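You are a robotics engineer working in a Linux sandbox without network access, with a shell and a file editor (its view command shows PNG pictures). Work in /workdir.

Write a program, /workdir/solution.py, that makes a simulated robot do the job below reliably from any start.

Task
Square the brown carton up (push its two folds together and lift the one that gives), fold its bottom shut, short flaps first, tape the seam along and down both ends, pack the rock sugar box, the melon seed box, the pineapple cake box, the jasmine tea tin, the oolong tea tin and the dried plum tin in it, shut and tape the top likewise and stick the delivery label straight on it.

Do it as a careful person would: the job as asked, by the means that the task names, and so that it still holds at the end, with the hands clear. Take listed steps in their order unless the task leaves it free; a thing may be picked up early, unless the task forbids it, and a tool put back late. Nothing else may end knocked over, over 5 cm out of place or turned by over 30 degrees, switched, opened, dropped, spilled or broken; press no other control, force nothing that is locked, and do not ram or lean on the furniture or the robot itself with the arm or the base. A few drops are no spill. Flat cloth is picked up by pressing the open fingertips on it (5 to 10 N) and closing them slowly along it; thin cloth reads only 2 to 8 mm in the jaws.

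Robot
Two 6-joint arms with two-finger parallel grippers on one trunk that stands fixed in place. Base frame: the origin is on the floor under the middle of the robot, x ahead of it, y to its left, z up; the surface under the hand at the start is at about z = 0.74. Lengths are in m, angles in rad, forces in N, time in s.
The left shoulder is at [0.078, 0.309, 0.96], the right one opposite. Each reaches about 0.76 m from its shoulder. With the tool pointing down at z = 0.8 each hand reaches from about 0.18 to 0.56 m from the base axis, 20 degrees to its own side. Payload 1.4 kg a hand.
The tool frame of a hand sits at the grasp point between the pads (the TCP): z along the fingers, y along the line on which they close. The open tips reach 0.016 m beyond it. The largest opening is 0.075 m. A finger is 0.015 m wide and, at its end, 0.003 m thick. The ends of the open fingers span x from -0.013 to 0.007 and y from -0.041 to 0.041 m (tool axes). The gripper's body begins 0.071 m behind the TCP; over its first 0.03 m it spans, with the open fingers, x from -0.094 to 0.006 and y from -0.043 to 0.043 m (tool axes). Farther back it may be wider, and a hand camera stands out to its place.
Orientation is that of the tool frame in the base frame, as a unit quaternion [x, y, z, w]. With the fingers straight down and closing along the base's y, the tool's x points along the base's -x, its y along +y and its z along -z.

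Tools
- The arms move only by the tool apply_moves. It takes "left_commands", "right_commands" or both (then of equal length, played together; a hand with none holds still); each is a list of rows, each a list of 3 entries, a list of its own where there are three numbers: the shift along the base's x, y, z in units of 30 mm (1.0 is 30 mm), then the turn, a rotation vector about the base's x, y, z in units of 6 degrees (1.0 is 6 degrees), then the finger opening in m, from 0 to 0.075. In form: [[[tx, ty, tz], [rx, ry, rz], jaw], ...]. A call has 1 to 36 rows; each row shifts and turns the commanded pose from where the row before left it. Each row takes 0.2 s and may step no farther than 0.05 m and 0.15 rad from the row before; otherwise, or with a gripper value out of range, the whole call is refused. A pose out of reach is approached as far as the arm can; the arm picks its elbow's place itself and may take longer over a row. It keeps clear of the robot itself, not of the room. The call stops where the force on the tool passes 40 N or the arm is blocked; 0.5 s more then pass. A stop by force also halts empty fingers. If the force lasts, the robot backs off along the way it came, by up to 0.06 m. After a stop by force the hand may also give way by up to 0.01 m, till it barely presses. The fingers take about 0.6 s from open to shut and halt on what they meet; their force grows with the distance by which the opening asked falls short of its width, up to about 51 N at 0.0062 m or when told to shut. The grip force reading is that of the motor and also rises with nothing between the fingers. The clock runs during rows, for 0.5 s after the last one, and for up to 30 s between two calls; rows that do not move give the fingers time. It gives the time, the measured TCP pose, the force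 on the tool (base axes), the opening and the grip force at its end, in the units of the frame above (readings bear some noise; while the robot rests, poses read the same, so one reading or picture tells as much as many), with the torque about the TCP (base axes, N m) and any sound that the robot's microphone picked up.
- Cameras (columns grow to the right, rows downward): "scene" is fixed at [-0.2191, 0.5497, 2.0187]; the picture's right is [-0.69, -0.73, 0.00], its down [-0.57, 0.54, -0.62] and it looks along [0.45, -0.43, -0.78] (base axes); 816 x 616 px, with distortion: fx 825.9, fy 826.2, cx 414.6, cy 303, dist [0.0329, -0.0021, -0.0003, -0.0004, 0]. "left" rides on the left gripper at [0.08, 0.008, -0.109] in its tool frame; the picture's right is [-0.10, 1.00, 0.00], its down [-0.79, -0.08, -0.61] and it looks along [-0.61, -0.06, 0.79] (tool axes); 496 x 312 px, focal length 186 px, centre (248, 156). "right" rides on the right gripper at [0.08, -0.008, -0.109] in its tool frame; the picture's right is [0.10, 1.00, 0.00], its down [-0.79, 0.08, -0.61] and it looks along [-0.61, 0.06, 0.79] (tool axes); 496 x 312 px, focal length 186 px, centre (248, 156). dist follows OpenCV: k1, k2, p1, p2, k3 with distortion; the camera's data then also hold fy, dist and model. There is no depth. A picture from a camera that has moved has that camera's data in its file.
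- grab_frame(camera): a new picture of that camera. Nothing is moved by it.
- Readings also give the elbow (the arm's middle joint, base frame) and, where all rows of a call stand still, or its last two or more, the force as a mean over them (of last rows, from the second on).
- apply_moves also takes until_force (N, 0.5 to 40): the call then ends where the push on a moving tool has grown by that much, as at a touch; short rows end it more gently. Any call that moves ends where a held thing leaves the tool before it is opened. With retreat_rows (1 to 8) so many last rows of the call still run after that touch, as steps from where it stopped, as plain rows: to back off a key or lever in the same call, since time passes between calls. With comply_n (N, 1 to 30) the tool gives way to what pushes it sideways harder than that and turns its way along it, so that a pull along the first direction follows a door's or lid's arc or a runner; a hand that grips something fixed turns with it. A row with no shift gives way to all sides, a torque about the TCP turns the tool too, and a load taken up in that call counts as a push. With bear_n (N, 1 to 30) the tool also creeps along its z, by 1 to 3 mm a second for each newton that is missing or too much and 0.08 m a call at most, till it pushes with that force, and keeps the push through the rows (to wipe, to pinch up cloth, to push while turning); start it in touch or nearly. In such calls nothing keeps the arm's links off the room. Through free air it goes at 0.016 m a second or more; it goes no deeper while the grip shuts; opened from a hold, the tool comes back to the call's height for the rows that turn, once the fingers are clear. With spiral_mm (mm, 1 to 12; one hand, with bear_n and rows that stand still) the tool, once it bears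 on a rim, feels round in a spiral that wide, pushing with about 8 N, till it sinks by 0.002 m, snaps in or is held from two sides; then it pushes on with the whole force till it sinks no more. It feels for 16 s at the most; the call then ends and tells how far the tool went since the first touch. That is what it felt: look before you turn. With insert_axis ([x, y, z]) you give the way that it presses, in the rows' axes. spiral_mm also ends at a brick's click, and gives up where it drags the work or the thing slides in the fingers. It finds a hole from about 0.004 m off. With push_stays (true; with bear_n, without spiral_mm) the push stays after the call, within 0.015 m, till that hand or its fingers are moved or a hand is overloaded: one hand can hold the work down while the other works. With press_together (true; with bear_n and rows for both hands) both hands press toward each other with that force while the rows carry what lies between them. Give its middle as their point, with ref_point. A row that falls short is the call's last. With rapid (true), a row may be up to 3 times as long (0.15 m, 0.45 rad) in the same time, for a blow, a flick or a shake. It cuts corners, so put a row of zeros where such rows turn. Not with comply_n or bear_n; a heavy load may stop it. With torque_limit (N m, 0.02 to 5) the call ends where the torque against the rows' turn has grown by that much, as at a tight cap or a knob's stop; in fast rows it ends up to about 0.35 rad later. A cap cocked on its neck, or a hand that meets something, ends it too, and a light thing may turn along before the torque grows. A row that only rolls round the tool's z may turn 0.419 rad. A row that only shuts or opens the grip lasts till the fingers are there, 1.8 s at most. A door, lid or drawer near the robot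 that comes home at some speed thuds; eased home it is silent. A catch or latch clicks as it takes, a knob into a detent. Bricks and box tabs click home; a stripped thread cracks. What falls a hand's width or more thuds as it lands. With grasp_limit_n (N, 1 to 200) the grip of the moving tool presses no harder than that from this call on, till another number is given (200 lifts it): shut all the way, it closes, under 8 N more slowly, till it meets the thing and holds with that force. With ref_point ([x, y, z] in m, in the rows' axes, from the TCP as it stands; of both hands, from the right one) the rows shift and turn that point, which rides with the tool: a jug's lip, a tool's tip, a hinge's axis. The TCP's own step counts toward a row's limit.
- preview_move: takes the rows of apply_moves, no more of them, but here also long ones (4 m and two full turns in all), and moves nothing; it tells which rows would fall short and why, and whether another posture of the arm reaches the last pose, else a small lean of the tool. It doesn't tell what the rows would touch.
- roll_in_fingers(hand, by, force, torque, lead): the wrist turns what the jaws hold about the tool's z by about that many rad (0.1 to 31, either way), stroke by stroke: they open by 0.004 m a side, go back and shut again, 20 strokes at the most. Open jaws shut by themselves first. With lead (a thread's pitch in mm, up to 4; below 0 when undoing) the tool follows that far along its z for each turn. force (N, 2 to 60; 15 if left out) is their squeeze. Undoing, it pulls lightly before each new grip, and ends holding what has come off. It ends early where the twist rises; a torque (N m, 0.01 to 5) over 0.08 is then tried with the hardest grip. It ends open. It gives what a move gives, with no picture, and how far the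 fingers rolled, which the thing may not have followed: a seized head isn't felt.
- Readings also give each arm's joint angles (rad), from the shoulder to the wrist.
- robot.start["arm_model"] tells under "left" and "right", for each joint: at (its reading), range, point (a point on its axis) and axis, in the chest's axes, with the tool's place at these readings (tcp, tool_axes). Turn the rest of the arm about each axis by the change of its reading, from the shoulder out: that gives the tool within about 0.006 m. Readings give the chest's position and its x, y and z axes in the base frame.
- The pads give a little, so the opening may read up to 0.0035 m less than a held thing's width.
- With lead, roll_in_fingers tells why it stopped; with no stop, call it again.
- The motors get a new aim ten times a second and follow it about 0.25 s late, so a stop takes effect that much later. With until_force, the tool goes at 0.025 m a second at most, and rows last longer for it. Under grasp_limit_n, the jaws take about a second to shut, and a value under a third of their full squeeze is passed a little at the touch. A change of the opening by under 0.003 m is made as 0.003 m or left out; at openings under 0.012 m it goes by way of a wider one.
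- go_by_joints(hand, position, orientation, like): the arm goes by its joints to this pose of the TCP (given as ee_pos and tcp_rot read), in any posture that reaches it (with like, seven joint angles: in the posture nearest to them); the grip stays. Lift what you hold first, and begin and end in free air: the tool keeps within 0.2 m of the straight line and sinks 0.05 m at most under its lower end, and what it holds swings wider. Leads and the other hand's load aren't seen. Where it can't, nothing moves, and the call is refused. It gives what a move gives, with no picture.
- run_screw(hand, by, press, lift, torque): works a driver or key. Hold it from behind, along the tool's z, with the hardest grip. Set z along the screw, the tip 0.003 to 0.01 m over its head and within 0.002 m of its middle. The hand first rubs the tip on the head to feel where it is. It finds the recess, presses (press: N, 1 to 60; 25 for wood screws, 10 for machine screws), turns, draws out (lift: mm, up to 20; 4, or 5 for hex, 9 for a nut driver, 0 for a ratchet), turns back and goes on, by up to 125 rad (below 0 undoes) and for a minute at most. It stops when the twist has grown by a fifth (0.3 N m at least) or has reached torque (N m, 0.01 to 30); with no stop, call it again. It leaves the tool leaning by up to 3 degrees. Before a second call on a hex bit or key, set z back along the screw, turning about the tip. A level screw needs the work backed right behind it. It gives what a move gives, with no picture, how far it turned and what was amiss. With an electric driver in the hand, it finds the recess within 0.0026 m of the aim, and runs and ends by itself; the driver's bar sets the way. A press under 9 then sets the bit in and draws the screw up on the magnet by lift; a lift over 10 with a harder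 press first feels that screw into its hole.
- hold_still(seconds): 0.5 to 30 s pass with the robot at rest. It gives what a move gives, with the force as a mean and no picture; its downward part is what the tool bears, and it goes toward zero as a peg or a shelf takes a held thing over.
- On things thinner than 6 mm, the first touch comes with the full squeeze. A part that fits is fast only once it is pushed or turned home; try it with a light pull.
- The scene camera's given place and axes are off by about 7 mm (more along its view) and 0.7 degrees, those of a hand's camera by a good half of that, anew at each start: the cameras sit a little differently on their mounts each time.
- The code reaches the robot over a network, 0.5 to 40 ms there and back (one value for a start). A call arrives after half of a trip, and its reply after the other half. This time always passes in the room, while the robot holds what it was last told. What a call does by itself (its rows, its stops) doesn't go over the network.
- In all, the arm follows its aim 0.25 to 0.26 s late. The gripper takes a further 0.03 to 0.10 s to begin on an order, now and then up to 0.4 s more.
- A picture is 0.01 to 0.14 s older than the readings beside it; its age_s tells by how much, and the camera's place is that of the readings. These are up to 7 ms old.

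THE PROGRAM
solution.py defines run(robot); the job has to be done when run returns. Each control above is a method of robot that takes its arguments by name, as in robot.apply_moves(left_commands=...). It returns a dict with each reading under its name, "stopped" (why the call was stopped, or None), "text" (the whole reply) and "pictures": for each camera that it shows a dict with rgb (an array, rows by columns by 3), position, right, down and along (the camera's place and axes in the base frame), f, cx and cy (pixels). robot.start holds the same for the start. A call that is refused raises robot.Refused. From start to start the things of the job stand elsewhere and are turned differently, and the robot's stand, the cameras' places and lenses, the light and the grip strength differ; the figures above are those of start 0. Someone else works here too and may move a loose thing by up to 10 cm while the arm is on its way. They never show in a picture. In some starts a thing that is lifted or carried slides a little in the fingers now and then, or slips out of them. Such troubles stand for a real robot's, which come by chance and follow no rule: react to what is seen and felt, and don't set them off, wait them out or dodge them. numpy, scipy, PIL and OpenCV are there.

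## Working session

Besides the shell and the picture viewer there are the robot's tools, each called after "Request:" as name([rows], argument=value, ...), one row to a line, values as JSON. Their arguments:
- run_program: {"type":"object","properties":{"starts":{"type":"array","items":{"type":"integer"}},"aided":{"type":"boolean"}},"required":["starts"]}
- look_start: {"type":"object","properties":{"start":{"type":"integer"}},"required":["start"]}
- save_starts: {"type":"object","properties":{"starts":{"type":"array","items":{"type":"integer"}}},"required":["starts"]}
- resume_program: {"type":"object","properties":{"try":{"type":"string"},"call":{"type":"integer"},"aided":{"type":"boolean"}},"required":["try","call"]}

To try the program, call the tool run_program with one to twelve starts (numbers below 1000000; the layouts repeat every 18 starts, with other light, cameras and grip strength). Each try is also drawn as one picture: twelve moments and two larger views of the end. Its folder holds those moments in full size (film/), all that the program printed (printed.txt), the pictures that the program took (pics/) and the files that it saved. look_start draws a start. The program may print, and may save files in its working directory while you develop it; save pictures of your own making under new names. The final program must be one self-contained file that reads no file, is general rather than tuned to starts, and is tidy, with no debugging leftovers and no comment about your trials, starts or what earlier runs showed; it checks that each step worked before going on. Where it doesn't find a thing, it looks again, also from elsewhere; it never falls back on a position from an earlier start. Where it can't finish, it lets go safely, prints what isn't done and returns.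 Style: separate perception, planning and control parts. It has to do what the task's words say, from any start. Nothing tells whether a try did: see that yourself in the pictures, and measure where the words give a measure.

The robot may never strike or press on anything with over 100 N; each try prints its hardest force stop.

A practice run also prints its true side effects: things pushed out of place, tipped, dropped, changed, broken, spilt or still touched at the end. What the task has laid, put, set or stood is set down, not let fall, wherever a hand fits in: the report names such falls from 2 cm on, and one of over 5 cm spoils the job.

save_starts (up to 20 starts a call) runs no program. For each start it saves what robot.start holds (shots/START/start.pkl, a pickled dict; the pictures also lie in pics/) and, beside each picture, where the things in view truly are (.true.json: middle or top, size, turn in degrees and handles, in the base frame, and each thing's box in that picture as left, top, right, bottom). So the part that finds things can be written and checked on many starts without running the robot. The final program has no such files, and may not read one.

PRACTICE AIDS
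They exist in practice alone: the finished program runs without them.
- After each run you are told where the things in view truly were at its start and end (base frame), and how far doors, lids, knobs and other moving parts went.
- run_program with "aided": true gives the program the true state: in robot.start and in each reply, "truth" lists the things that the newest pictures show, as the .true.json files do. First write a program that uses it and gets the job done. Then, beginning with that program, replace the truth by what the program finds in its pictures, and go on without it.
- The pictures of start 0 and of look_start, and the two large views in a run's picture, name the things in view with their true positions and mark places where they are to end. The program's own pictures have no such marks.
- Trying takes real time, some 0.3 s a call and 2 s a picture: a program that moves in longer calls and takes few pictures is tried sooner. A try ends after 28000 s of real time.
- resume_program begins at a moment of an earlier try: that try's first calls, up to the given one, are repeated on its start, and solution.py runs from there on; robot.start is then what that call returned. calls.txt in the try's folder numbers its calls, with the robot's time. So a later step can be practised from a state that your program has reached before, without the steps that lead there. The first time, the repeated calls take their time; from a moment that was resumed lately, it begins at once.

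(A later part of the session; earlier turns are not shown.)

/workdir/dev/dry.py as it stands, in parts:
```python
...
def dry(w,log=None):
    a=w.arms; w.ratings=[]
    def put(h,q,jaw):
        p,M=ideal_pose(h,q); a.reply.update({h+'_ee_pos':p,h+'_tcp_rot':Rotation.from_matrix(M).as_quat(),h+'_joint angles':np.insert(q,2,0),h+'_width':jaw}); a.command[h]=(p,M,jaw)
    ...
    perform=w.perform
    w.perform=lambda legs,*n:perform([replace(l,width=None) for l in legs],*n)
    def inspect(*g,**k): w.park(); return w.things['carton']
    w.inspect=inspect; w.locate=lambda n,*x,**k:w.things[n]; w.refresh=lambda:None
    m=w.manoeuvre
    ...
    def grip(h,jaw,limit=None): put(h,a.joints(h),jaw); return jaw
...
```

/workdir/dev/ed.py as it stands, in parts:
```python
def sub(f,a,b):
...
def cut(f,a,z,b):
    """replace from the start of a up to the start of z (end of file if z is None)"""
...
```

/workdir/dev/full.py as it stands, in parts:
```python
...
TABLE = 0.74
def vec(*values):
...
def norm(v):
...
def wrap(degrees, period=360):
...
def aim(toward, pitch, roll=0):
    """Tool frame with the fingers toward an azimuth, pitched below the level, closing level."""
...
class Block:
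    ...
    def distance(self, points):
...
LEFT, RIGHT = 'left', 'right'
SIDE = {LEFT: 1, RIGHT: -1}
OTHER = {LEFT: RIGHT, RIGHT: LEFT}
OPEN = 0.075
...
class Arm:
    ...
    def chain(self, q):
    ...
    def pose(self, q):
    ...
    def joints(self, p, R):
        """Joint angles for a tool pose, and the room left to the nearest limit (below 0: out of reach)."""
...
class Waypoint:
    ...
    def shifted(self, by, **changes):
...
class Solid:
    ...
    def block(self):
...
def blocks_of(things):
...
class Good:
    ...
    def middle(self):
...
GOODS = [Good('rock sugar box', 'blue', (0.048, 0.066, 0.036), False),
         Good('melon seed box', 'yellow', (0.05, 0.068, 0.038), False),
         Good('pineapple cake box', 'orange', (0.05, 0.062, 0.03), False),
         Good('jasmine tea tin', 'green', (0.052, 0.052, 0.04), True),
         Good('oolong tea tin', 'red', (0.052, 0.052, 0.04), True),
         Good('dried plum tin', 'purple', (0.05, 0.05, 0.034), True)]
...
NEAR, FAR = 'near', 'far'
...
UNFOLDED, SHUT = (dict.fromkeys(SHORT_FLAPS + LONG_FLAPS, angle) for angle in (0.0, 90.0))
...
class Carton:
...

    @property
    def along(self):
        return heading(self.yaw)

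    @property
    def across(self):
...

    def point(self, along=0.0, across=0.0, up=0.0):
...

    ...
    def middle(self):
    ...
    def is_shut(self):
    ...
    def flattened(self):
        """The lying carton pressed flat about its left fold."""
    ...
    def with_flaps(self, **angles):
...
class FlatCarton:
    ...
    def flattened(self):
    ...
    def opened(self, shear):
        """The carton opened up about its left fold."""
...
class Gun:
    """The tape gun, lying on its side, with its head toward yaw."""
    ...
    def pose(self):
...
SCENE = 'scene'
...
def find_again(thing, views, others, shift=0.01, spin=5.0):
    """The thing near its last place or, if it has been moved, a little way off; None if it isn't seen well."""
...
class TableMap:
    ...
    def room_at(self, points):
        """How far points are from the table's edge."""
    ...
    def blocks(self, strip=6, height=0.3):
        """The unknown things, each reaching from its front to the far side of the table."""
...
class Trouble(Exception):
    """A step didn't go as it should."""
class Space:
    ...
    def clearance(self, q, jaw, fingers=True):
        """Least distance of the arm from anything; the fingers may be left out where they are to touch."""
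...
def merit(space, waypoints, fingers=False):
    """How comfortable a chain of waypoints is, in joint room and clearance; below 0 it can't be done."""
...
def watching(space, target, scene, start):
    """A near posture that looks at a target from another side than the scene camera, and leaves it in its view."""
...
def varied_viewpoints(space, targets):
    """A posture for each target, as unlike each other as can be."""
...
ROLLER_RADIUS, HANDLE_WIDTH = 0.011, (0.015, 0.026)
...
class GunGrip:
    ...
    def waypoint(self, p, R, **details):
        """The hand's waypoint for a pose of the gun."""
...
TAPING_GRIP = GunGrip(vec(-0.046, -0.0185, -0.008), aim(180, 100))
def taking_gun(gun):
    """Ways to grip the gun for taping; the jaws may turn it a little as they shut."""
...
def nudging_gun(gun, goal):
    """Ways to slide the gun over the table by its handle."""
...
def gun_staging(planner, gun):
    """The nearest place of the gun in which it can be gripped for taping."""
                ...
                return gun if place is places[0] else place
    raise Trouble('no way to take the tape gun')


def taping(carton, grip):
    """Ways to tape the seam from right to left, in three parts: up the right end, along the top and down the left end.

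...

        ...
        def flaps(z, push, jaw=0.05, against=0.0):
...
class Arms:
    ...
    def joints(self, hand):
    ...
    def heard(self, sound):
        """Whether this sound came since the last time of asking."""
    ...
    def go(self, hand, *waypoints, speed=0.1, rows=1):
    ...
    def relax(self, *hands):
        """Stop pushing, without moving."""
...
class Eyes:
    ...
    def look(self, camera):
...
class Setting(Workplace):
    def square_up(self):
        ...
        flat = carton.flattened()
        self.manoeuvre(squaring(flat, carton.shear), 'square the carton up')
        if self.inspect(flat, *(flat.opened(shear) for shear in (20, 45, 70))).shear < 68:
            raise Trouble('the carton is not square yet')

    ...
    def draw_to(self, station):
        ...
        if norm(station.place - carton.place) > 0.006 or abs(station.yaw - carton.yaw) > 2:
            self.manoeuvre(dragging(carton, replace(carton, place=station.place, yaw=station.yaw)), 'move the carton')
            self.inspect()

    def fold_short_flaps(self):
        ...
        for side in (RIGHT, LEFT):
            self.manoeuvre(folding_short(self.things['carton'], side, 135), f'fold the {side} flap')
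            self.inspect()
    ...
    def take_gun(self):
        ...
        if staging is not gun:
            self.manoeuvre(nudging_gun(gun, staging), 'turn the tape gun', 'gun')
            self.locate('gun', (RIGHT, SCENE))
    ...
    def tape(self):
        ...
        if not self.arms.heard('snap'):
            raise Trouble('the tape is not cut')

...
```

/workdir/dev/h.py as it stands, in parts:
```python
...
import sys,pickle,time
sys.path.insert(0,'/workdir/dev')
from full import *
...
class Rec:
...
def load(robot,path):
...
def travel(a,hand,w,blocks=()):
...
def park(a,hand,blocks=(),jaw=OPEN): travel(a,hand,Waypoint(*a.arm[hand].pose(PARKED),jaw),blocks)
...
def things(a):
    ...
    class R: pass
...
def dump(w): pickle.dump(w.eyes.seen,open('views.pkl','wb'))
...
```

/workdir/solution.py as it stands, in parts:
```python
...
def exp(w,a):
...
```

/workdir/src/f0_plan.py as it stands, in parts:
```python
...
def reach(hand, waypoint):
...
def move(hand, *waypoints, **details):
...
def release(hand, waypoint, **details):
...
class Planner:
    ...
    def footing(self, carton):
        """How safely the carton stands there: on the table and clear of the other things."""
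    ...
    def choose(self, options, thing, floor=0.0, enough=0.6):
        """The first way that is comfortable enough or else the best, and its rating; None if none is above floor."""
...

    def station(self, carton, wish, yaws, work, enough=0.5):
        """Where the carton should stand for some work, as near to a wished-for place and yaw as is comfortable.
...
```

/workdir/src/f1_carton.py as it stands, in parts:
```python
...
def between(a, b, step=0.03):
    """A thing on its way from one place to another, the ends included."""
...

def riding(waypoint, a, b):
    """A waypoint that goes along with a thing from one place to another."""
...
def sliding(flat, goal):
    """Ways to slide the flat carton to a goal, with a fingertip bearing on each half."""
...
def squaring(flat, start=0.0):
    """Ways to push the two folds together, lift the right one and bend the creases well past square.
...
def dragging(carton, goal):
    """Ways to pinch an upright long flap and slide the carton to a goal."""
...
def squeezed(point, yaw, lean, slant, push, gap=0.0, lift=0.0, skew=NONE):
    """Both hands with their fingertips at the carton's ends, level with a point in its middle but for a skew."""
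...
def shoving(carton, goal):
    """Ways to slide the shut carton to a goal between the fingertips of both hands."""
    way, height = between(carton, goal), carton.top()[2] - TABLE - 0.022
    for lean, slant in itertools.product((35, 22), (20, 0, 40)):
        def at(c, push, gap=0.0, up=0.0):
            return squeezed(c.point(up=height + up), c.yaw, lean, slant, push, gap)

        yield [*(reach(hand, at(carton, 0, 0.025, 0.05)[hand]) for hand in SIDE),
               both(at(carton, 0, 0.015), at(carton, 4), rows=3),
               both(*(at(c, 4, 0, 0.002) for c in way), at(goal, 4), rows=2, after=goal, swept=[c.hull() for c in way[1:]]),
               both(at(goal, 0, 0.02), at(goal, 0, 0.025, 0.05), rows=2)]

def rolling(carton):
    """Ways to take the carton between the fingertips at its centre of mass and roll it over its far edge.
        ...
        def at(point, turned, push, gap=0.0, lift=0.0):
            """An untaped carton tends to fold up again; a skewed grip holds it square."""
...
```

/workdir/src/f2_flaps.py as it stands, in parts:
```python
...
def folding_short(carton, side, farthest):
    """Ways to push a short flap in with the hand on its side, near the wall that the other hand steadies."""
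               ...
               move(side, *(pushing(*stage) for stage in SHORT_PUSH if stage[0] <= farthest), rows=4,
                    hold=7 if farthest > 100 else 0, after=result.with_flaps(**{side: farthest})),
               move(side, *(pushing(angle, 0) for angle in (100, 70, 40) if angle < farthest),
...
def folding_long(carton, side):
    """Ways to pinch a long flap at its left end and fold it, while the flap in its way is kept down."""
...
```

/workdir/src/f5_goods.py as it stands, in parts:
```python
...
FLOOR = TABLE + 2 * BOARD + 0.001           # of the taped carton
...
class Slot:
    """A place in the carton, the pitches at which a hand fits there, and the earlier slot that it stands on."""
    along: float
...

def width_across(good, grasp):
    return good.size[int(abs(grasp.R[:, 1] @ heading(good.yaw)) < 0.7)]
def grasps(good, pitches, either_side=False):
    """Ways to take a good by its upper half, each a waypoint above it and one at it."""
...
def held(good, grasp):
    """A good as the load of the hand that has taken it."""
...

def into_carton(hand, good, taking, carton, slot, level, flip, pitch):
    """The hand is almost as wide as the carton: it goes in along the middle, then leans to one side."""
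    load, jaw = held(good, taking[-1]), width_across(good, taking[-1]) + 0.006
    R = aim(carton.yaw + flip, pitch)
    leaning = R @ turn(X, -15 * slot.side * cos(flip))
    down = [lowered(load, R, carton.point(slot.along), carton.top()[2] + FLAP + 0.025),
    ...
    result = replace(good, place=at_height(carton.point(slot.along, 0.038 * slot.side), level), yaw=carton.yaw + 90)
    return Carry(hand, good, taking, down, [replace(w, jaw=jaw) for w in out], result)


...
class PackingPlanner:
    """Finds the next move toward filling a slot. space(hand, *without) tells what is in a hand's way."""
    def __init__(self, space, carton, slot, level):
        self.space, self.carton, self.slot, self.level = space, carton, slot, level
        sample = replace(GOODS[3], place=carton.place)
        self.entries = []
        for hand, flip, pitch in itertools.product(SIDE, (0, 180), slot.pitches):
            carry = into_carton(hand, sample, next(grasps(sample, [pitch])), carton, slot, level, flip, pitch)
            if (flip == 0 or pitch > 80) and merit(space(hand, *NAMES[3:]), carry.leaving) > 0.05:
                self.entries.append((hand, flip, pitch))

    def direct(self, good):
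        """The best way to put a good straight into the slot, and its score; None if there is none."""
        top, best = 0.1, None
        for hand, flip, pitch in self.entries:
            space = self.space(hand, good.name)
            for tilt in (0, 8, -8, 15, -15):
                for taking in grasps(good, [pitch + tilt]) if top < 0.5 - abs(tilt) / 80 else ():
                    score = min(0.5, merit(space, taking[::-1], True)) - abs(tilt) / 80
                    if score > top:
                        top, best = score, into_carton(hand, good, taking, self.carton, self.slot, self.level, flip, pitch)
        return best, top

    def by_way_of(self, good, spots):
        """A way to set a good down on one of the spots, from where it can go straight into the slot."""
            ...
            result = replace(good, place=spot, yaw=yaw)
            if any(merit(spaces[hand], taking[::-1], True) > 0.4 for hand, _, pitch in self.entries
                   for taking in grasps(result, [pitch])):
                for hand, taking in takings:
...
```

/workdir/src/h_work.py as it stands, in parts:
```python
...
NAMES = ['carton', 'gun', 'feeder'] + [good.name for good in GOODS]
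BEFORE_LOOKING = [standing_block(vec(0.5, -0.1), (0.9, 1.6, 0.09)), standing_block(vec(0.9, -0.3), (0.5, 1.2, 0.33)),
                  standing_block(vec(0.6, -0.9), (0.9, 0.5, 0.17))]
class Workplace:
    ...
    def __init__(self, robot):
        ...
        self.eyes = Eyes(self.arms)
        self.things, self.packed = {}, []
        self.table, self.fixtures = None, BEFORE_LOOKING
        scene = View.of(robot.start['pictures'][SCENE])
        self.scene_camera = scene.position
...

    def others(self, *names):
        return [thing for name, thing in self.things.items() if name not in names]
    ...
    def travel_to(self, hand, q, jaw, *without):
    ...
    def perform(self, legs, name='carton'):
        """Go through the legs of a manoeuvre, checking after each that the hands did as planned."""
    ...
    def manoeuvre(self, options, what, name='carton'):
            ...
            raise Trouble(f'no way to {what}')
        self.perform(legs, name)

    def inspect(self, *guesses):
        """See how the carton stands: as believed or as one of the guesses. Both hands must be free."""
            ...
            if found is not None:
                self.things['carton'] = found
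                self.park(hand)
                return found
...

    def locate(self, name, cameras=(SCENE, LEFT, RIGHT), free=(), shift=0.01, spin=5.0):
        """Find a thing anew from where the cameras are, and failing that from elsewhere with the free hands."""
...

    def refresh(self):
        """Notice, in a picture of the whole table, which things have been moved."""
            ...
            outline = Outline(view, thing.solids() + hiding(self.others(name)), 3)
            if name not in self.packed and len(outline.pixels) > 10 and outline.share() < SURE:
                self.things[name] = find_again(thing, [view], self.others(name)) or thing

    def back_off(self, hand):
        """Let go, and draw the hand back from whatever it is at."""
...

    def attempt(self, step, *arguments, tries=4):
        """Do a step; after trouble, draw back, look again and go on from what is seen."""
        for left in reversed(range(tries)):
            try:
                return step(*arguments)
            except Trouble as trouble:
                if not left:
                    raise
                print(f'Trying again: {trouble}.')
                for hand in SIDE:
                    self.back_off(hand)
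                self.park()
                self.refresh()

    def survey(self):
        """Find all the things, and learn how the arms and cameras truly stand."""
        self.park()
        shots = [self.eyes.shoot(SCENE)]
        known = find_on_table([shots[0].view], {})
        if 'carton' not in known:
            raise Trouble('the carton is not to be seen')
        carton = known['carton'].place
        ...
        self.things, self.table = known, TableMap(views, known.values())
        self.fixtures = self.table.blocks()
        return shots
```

```bash
cd /workdir; cat > src/i_setup.py <<'E'
# ======================================================================================
# The job: setting the carton up, shutting and taping it
# ======================================================================================

MIDDLE = vec(0.39, -0.14, TABLE)        # where both hands work well on the carton
FOLDED = {LEFT: 72, RIGHT: 45, FAR: 33, NEAR: 33}   # a flap that rests at this angle is folded well enough


class Setting(Workplace):
    """The steps that are done to the carton. Each goes on from what is seen, so that it can be tried again."""

    def move_to(self, station):
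        """Slide the carton to a station, if it isn't there."""
        if norm(station.place - self.carton.place) > 0.008 or abs(station.yaw - self.carton.yaw) > 2.5:
            for goal in self.planner().route(self.carton, station):
                self.manoeuvre(shifting(self.carton, moved_to(self.carton, goal)), 'move the carton')
                self.inspect()

    def square_up(self):
        if isinstance(self.carton, FlatCarton):
            self.move_to(self.planner().station(self.carton, MIDDLE - 0.02 * Y, -85, 20, lambda flat: [(squaring(flat), flat)]))
        if self.carton.lying and self.carton.shear < 68:
            flat = self.carton.flattened()
            self.manoeuvre(squaring(flat, self.carton.shear), 'square the carton up')
            if self.inspect(flat, *(flat.opened(shear) for shear in (20, 45, 70))).shear < 68:
                raise Trouble('the carton is not square yet')

    def roll(self):
        self.move_to(self.planner().station(self.carton, MIDDLE, -88, 20, lambda c: [(rolling(c), c)], 0.35))
        before = self.carton
        self.manoeuvre(rolling(before), 'roll the carton')
        if self.inspect(before).lying == before.lying:
            raise Trouble('the carton has not rolled')

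    def stand_up(self):
        if self.carton.lying:
            self.square_up()
            self.roll()

    def turn_over(self):
        while self.carton.lying or not self.carton.taped:
            self.roll()

    def fold_short_flaps(self):
        """Goods under the right flap keep it from being bent in as far as the left one."""
        farthest = {RIGHT: 92 if self.packed else 135, LEFT: 135}
        due = [side for side in farthest if self.carton.flaps[side] < FOLDED[side]]
        if due:
            self.move_to(self.planner().station(self.carton, MIDDLE + 0.03 * Y, -88, 25, lambda c: [
                (folding_short(c, side, farthest[side]), c) for side in due], 0.35))
        for side in due:
            self.manoeuvre(folding_short(self.carton, side, farthest[side]), f'fold the {side} flap')
            if self.inspect().flaps[side] < FOLDED[side]:
                raise Trouble(f'the {side} flap has sprung back')

    def taping_station(self):
        planner = self.planner('carton', 'gun')
        planner.loads = {LEFT: None, RIGHT: TAPING_GRIP.load()}
        ready = self.carton.with_flaps(left=88, right=88, near=45, far=45)
        return planner.station(ready, vec(0.44, -0.14, TABLE), -46, 18, lambda c: [(taping(c, TAPING_GRIP), c)], 0.45)

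    def fold_long_flaps(self):
        goal = self.taping_station()
        for side in (FAR, NEAR):
            if self.carton.flaps[side] < FOLDED[side]:
                self.move_to(self.planner().station(moved_to(self.carton, goal), goal.place, goal.yaw, 30,
                                                    lambda c: [(folding_long(c, side), c)], 0.3))
                self.manoeuvre(folding_long(self.carton, side), f'fold the {side} flap')
                if self.inspect().flaps[side] < FOLDED[side]:
                    raise Trouble(f'the {side} flap has sprung back')

    def slide_gun(self, goal):
        self.manoeuvre(nudging_gun(self.things['gun'], goal), 'turn the tape gun', 'gun')
        self.park(RIGHT)
        self.find('gun', RIGHT)

    def take_gun(self):
        """Take the gun up for taping; returns how it lay."""
        arms = self.arms
        staging = gun_staging(self.planner('gun'), self.find('gun', RIGHT))
        if staging is not self.things['gun']:
            self.slide_gun(staging)
        self.manoeuvre(taking_gun(self.things['gun']), 'take the tape gun', 'gun')
        grasp, arms.load[RIGHT] = arms.here(RIGHT), TAPING_GRIP.load()
        self.perform([move(RIGHT, grasp.shifted(0.01 * Z), grasp.shifted(0.06 * Z), rows=4, width=HANDLE_WIDTH)])
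        return self.things.pop('gun')

    def put_gun_down(self, gun):
        arms, down = self.arms, TAPING_GRIP.waypoint(*gun.pose())
        self.park(LEFT)
        self.perform([reach(RIGHT, down.shifted(0.06 * Z)), move(RIGHT, down.shifted(0.012 * Z), rows=4, exact=True),
                      move(RIGHT, down.shifted(0.002 * Z), rows=4)])
        arms.load[RIGHT], self.things['gun'] = None, gun
        self.perform([move(RIGHT, down, rows=4), release(RIGHT, replace(down, jaw=0.05)),
                      move(RIGHT, down.shifted(0.085 * Z, jaw=0.05))])

    def tape(self):
        if self.carton.is_shut() and self.is_taped():
            return
        self.fold_long_flaps()
        self.move_to(self.taping_station())
        gun = self.take_gun()
        try:
            self.arms.heard('snap')
            self.manoeuvre(taping(self.carton, TAPING_GRIP), 'tape the seam')
            if not self.arms.heard('snap'):
                raise Trouble('the tape is not cut')
        except Trouble:
            self.draw_back(RIGHT)
            self.back_off(LEFT)
            raise
        finally:
            self.put_gun_down(gun)
        if not self.inspect(self.carton.with_flaps(near=55, far=55)).is_shut() or not self.is_taped():
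            raise Trouble('the seam is not taped')

    def is_taped(self):
        self.things['carton'] = self.carton.with_flaps(**SHUT)
        return True

    def put_gun_home(self):
        gun, home = self.find('gun', RIGHT), self.gun_home
        if norm(gun.place - home.place) > 0.025 or abs(wrap(gun.yaw - home.yaw)) > 18:
            self.slide_gun(home)


E
cat > src/j_pack.py <<'E'
# ======================================================================================
# The job: packing
# ======================================================================================

GOOD_GRIP = 12      # newtons


class Packing(Setting):
    def packing_station(self):
        def work(carton):
            return [(entering(carton, slot, FLOOR + 0.04 * (slot.below is not None)), carton) for slot in SLOTS]

        return self.planner().station(self.carton, vec(0.41, -0.19, TABLE), -12, 24, work, 0.3)

    def free_spots(self, good):
        spots = np.array([[x, y, TABLE] for x in np.arange(0.26, 0.58, 0.02) for y in np.arange(-0.15, 0.25, 0.02)])
        room = np.min([block.distance(spots + 0.02 * Z) for block in blocks_of(self.others(good.name)) + self.fixtures]
                      + [self.table.room_at(spots)], axis=0)
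        return sorted(spots[room > 0.06], key=lambda spot: norm(spot - vec(0.38, 0, TABLE)))

    def next_carry(self):
        """The next good's way into its slot or, if none has one, to a spot from where it has."""
        slot = SLOTS[len(self.packed)]
        level = FLOOR if slot.below is None else FLOOR + self.things[self.packed[slot.below]].size[2]
        planner = PackingPlanner(self.space, self.carton, slot, level)
        goods = [self.things[good.name] for good in GOODS if good.name not in self.packed]
        for kinds in slot.kinds:
            fitting = [good for good in goods if good.is_round in kinds]
            carry = max(map(planner.direct, fitting), key=lambda pair: pair[1], default=[None])[0] or next(
                filter(None, (planner.by_way_of(good, self.free_spots(good)) for good in fitting)), None)
            if carry:
                return carry
        raise Trouble('no way to pack the ' + ' or the '.join(good.name for good in goods))

    def take(self, carry):
        arms, hand, good = self.arms, carry.hand, carry.good
        above, grasp = carry.taking
        width = width_across(good, grasp) + vec(-0.006, 0.004)
        self.perform([move(hand, grasp.shifted(0.02 * Z), exact=True), move(hand, grasp, speed=0.05, exact=True, slack=0.008)])
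        if not width[0] < arms.grip(hand, 0, GOOD_GRIP) < width[1]:
            raise Trouble(f'the {good.name} is not between the fingers')
        arms.load[hand] = held(good, grasp)
        self.perform([move(hand, replace(grasp, jaw=0).shifted(0.012 * Z), replace(above, jaw=0), rows=3, width=width)])
        return width

    def carry(self, carry):
        """Take a good and set it down; if its way is blocked, put it back."""
        arms, hand, name = self.arms, carry.hand, carry.good.name
        width = self.take(carry)
        del self.things[name]
        try:
            self.perform([reach(hand, carry.setting[0]),
                          *(move(hand, w, exact=True, width=width, slack=0.012) for w in carry.setting[:-1]),
                          move(hand, carry.setting[-1], speed=0.04, width=width, slack=0.018)])
        except Trouble:
            self.things[name] = carry.good
            if width[0] < arms.width(hand) < width[1]:
                self.draw_back(hand)
                self.travel(hand, replace(carry.taking[0], jaw=0), name)
                arms.go(hand, *(replace(w, jaw=0) for w in carry.taking), speed=0.05)
            raise
        arms.load[hand], self.things[name] = None, carry.result
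        if carry.packs:
            self.packed.append(name)
        arms.grip(hand, carry.leaving[0].jaw)
        arms.go(hand, *carry.leaving[1:], speed=0.06)

    def pack_one(self):
        """Make one carry. A good that is not where it was planned for is planned for anew."""
        for _ in range(4):
            self.park()
            self.refresh()
            carry = self.next_carry()
            self.travel(carry.hand, carry.taking[0])
            seen = self.find(carry.good.name, carry.hand, from_here=True)
            seen = replace(seen, yaw=carry.good.yaw + (0 if seen.is_round else wrap(seen.yaw - carry.good.yaw, 180)))
            if norm(seen.place - carry.good.place) < 0.012 and abs(seen.yaw - carry.good.yaw) < 12 and norm(
                    self.arms.pose(carry.hand)[0] - carry.taking[0].p) < 0.03:
                return self.carry(replace(carry, good=seen, taking=[riding(w, carry.good, seen) for w in carry.taking]))
        raise Trouble('the goods do not stay where they are seen')

    def pack(self):
        self.attempt(lambda: self.move_to(self.packing_station()))
        for _ in range(4 * len(GOODS)):
            if len(self.packed) < len(GOODS):
                self.attempt(self.pack_one)
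        if len(self.packed) < len(GOODS):
            raise Trouble('the goods are not all packed')
        for hand in SIDE:
            self.arms.grip(hand, OPEN, 200)
        self.attempt(self.inspect)


class Job(Packing):
    pass
E
cat > /tmp/e.py <<'E'
import sys; sys.path.insert(0,'/workdir/dev')
from ed import *
cut('f0_plan.py','    def station(',None,'''    def station(self, carton, place, yaw, leeway, work, enough=0.5):
        """Where the carton should stand for some work: where it is, or else as near to a place and yaw as is comfortable.

        work(carton) gives each manoeuvre that is to be done there as its options and the carton at its start.
        """
        stations = [replace(carton, place=vec(x, y, TABLE), yaw=yaw + spin) for x in np.arange(0.24, 0.58, 0.015)
                    for y in np.arange(-0.36, 0.06, 0.015) for spin in np.arange(-leeway, leeway + 1, leeway / 4)]
        stations.sort(key=lambda c: norm(c.place - place) + 0.003 * abs(c.yaw - yaw))
        best, floor = None, 0.0
        for station in [carton] + stations:
            rating = self.footing(station)
            for options, start in work(station) if rating > floor + 0.05 else ():
                legs, found = self.choose(options, start, floor + 0.05, min(rating, enough))
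                rating = min(rating, found if legs else -1)
                if legs is None:
                    break
            if rating > floor + 0.05:
                best, floor = station, rating + 0.1 * (station is carton)
                if floor >= enough:
                    break
        if best is None:
            raise Trouble('there is no room to work on the carton')
        return best

    def route(self, carton, goal):
        """The places to slide the carton to, one after the other, so as to bring it to a goal."""
        def rating(a, b, floor):
            return self.choose(shifting(a, moved_to(a, b)), a, floor, 0.25)[1]

        best, floor = [goal], rating(carton, goal, 0.0)
        stops = [replace(carton, place=(carton.place + goal.place) / 2 + vec(x, y, 0), yaw=carton.yaw + t * (goal.yaw - carton.yaw))
                 for x in np.arange(-0.09, 0.04, 0.03) for y in np.arange(-0.09, 0.07, 0.03) for t in (0.5, 0.2, 0.8)]
        for stop in sorted(stops, key=lambda c: norm(c.place - carton.place) + norm(c.place - goal.place)):
            if floor < 0.2 and self.footing(stop) > floor + 0.05:
                found = rating(carton, stop, floor)
                found = min(found, rating(stop, goal, floor)) if found > floor else floor
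                if found > floor:
                    best, floor = [stop, goal], found
        return best


''')
sub('f1_carton.py','def riding(','''def moved_to(thing, goal):
    return replace(thing, place=goal.place, yaw=goal.yaw)


def riding(''')
sub('f1_carton.py','def rolling(','''def shifting(carton, goal):
    """Ways to slide the carton to a goal, whatever its shape."""
    if isinstance(carton, FlatCarton):
        return sliding(carton, goal)
    return itertools.chain(() if carton.lying else dragging(carton, goal), shoving(carton, goal))


def rolling(''')
sub('f1_carton.py','"""Ways to slide the shut carton to a goal between the fingertips of both hands."""\n    way, height = between(carton, goal), carton.top()[2] - TABLE - 0.022',
 '"""Ways to slide the carton to a goal between the fingertips of both hands."""\n    way, height = between(carton, goal), carton.middle()[2] - TABLE + 0.01\n    push = 7 if carton.taped and not carton.lying else 4.5')
sub('f1_carton.py',"""        def at(c, push, gap=0.0, up=0.0):
            return squeezed(c.point(up=height + up), c.yaw, lean, slant, push, gap)
""","""        def at(c, share, gap=0.0, up=0.0):
            return squeezed(c.point(up=height + up), c.yaw, lean, slant, share * push, gap)
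""")
sub('f1_carton.py',"at(carton, 0, 0.015), at(carton, 4)","at(carton, 0, 0.015), at(carton, 1)")
sub('f1_carton.py',"at(c, 4, 0, 0.002) for c in way), at(goal, 4)","at(c, 1) for c in way), at(goal, 1)")
sub('f2_flaps.py',"hold=7 if farthest > 100 else 0,","hold=7,")
cut('f5_goods.py','    """A place in the carton, the pitches','def width_across','''    """A place in the carton, the pitch at which a hand fits there, and the earlier slot that it stands on.

    The kinds tell, best first, whether tins (True) or boxes (False) are to go there.
    """
    along: float
    side: int
    pitch: float
    kinds: tuple
    below: int = None


# The left end stays empty, so that its flap can be bent in far enough to stay down.
SLOTS = [*(Slot(0.072, side, 42, ({True},)) for side in (1, -1)),
         *(Slot(0.01, side, 83, ({False}, {True})) for side in (1, -1)),
         *(Slot(0.072, side, 42, ({True, False},), below) for below, side in enumerate((1, -1)))]


@dataclass
class Carry:
    """How one hand takes a good, sets it down and leaves it, and how the good then stands."""
    hand: str
    good: Good
    taking: list
    setting: list
    leaving: list
    result: Good
    packs: bool = False


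''')
sub('f5_goods.py',"def into_carton(hand, good, taking, carton, slot, level, flip, pitch):","def into_carton(hand, good, taking, carton, slot, level, flip):")
sub('f5_goods.py',"R = aim(carton.yaw + flip, pitch)\n    leaning","R = aim(carton.yaw + flip, slot.pitch)\n    leaning")
sub('f5_goods.py',"for w in out], result)\n","""for w in out], result, True)


def entering(carton, slot, level):
    \"\"\"Ways for a hand to get in and out of a slot, with a tin as a sample.\"\"\"
    sample = replace(GOODS[3], place=carton.place)
    for hand, flip in itertools.product((RIGHT, LEFT), (0, 180) if slot.pitch > 80 else (0,)):
        carry = into_carton(hand, sample, next(grasps(sample, [slot.pitch])), carton, slot, level, flip)
        yield [reach(hand, waypoint) for waypoint in carry.leaving]
""")
cut('f5_goods.py',"        sample = replace(GOODS[3], place=carton.place)\n        self.entries","    def by_way_of",'''        self.entries = []
        for legs in entering(carton, slot, level):
            hand, way = next(iter(legs[0].chains)), [w for leg in legs for (w,) in leg.chains.values()]
            if merit(space(hand, *NAMES[3:]), way, True) > 0:
                self.entries.append((hand, 180 * int(way[-1].R[:, 1] @ carton.across < 0)))

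    def direct(self, good):
        """The best way to put a good straight into the slot, and its score; None if there is none."""
        top, best = 0.1, None
        for hand, flip in self.entries:
            space = self.space(hand, good.name)
            for tilt in (0, 7, -7, -13):
                for taking in grasps(good, [self.slot.pitch + tilt]) if top < 0.5 - abs(tilt) / 80 else ():
                    score = min(0.5, merit(space, taking[::-1], True)) - abs(tilt) / 80
                    if score > top:
                        top, best = score, into_carton(hand, good, taking, self.carton, self.slot, self.level, flip)
        return best, top

''')
sub('f5_goods.py',"for hand, _, pitch in self.entries\n                   for taking in grasps(result, [pitch])):","for hand, _ in self.entries\n                   for taking in grasps(result, [self.slot.pitch])):")
# workplace
sub('h_work.py',"        self.things, self.packed = {}, []\n","        self.things, self.packed = {}, []\n        self.shapes = []        # how the carton may stand if the last manoeuvre was cut short\n")
sub('h_work.py',"    def others(self","    @property\n    def carton(self):\n        return self.things['carton']\n\n    def others(self")
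sub('h_work.py',"        self.perform(legs, name)\n","        if name == 'carton':\n            self.shapes = [self.carton] + [leg.after for leg in legs if leg.after]\n        self.perform(legs, name)\n")
sub('h_work.py',"                self.things['carton'] = found\n                self.park(hand)","                self.things['carton'], self.shapes = found, []\n                self.park(hand)")
cut('h_work.py',"    def locate(","    def refresh",'''    def find(self, name, hand, from_here=False):
        """Find a thing anew with a free hand's camera and the scene camera, and failing that from elsewhere."""
        thing, others, views = self.things[name], self.others(name), []
        target = thing.place + 0.03 * Z
        first = None if from_here else watching(self.space(hand), target, self.scene_camera, self.arms.joints(hand))
        for turn_of_looking in range(4):
            if turn_of_looking:
                self.park(hand)
                hand = OTHER[hand] if self.arms.load[OTHER[hand]] is None else hand
                views.append(self.eyes.look(SCENE))
                first = next(reversed(varied_viewpoints(self.space(hand), [target] * turn_of_looking)), None)
            if first is not None:
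                self.travel_to(hand, first, OPEN)
            views += [self.eyes.look(hand)] + [self.eyes.look(SCENE) for _ in range(not turn_of_looking)]
            found = find_again(thing, views, others)
            if found is not None:
                self.things[name] = found
                return found
        raise Trouble(f'the {name} is not to be seen')

''')
sub('h_work.py',"if name not in self.packed and len(outline.pixels)","if name not in (*self.packed, 'carton') and len(outline.pixels)")
cut('h_work.py',"    def back_off(","    def attempt",'''    def draw_back(self, hand):
        """Stop pushing, and draw the hand with what it holds back from whatever it is at."""
        arms = self.arms
        arms.relax(hand)
        space, here = self.space(hand), arms.here(hand)
        if space.clearance(arms.joints(hand), arms.width(hand)) < 0.02:
            ways = [[here.shifted(t * way) for t in (0.3, 0.6, 1)] for up in (0.07, 0.12, 0.2, 0.03)
                    for way in (up * Z, up * Z - 0.04 * here.R[:, 2], -up * here.R[:, 2])]
            arms.go(hand, *max(ways, key=lambda way: sum(min(0.3, merit(space, [w], True)) for w in way)), speed=0.06)

    def back_off(self, hand):
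        """Let go, and draw the hand back."""
        arms = self.arms
        arms.load[hand] = None
        arms.relax(hand)
        if arms.command[hand][2] == 0 and arms.width(hand) > 0.001:
            arms.grip(hand, min(OPEN, arms.width(hand) + 0.012))
        self.draw_back(hand)

''')
cut('h_work.py',"        for left in reversed(range(tries)):","    def survey",'''        for left in reversed(range(tries)):
            try:
                if left < tries - 1:
                    self.recover()
                return step(*arguments)
            except Trouble as trouble:
                if not left:
                    raise
                print(f'Trying again: {trouble}.')

    def recover(self):
        for hand in SIDE:
            self.back_off(hand)
        self.park()
        if self.things:
            self.refresh()
            self.inspect(*self.shapes)

''')
sub('h_work.py',"        self.fixtures = self.table.blocks()\n        return shots","        self.fixtures, self.gun_home = self.table.blocks(), known['gun']")
sub('h_work.py',"self.table, self.fixtures = None, BEFORE_LOOKING","self.table, self.fixtures, self.gun_home = None, BEFORE_LOOKING, None")
sub('/workdir/dev/dry.py',"w.locate=lambda n,*x,**k:w.things[n]","w.find=lambda n,*x,**k:w.things[n]")
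sub('/workdir/dev/dry.py',"w.perform=lambda legs,*n:perform([replace(l,width=None) for l in legs],*n)","w.perform=lambda legs,*n:perform([replace(l,width=None) for l in legs],*n); w.attempt=lambda f,*x,**k:f(*x)\n    def take(c):\n        w.ratings.append(c.hand[0]+' '+c.good.name.split()[0]+'>'*c.packs); a.load[c.hand]=held(c.good,c.taking[1]); a.go(c.hand,replace(c.taking[0],jaw=0)); return (0,1)\n    w.take=take")
E
python3 /tmp/e.py; python3 dev/build.py; python3 - <<'E'
import sys,pickle; sys.path.insert(0,'/workdir/dev')
from h import *
d=pickle.load(open('/workdir/runs/073_start0/exp.pkl','rb')); t=d['d']; t['things']['carton']=t['things']['carton'].with_flaps(**SHUT); t['shapes']=[]; t['gun_home']=Gun(vec(.433,-.603,TABLE),5); pickle.dump(d,open('/workdir/runs/073_start0/exp.pkl','wb'))
E
python3 dev/dry.py 073_start0/exp turn_over pack fold_short_flaps tape put_gun_home
```

```text
073_start0/exp move carton@.43,-.18,-50=1.0; roll carton@.39,-.13,-88=.7; roll carton@.40,-.13,-88=.7; move carton@.39,-.13,-88=.9; r jasmine>; r oolong>; l rock; r rock>; l melon; r melon>; r dried>; l pineapple; r pineapple>; move carton@.41,-.19,-12=.0; TROUBLE no way to move the carton in fold_short_flaps cpu 17
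```

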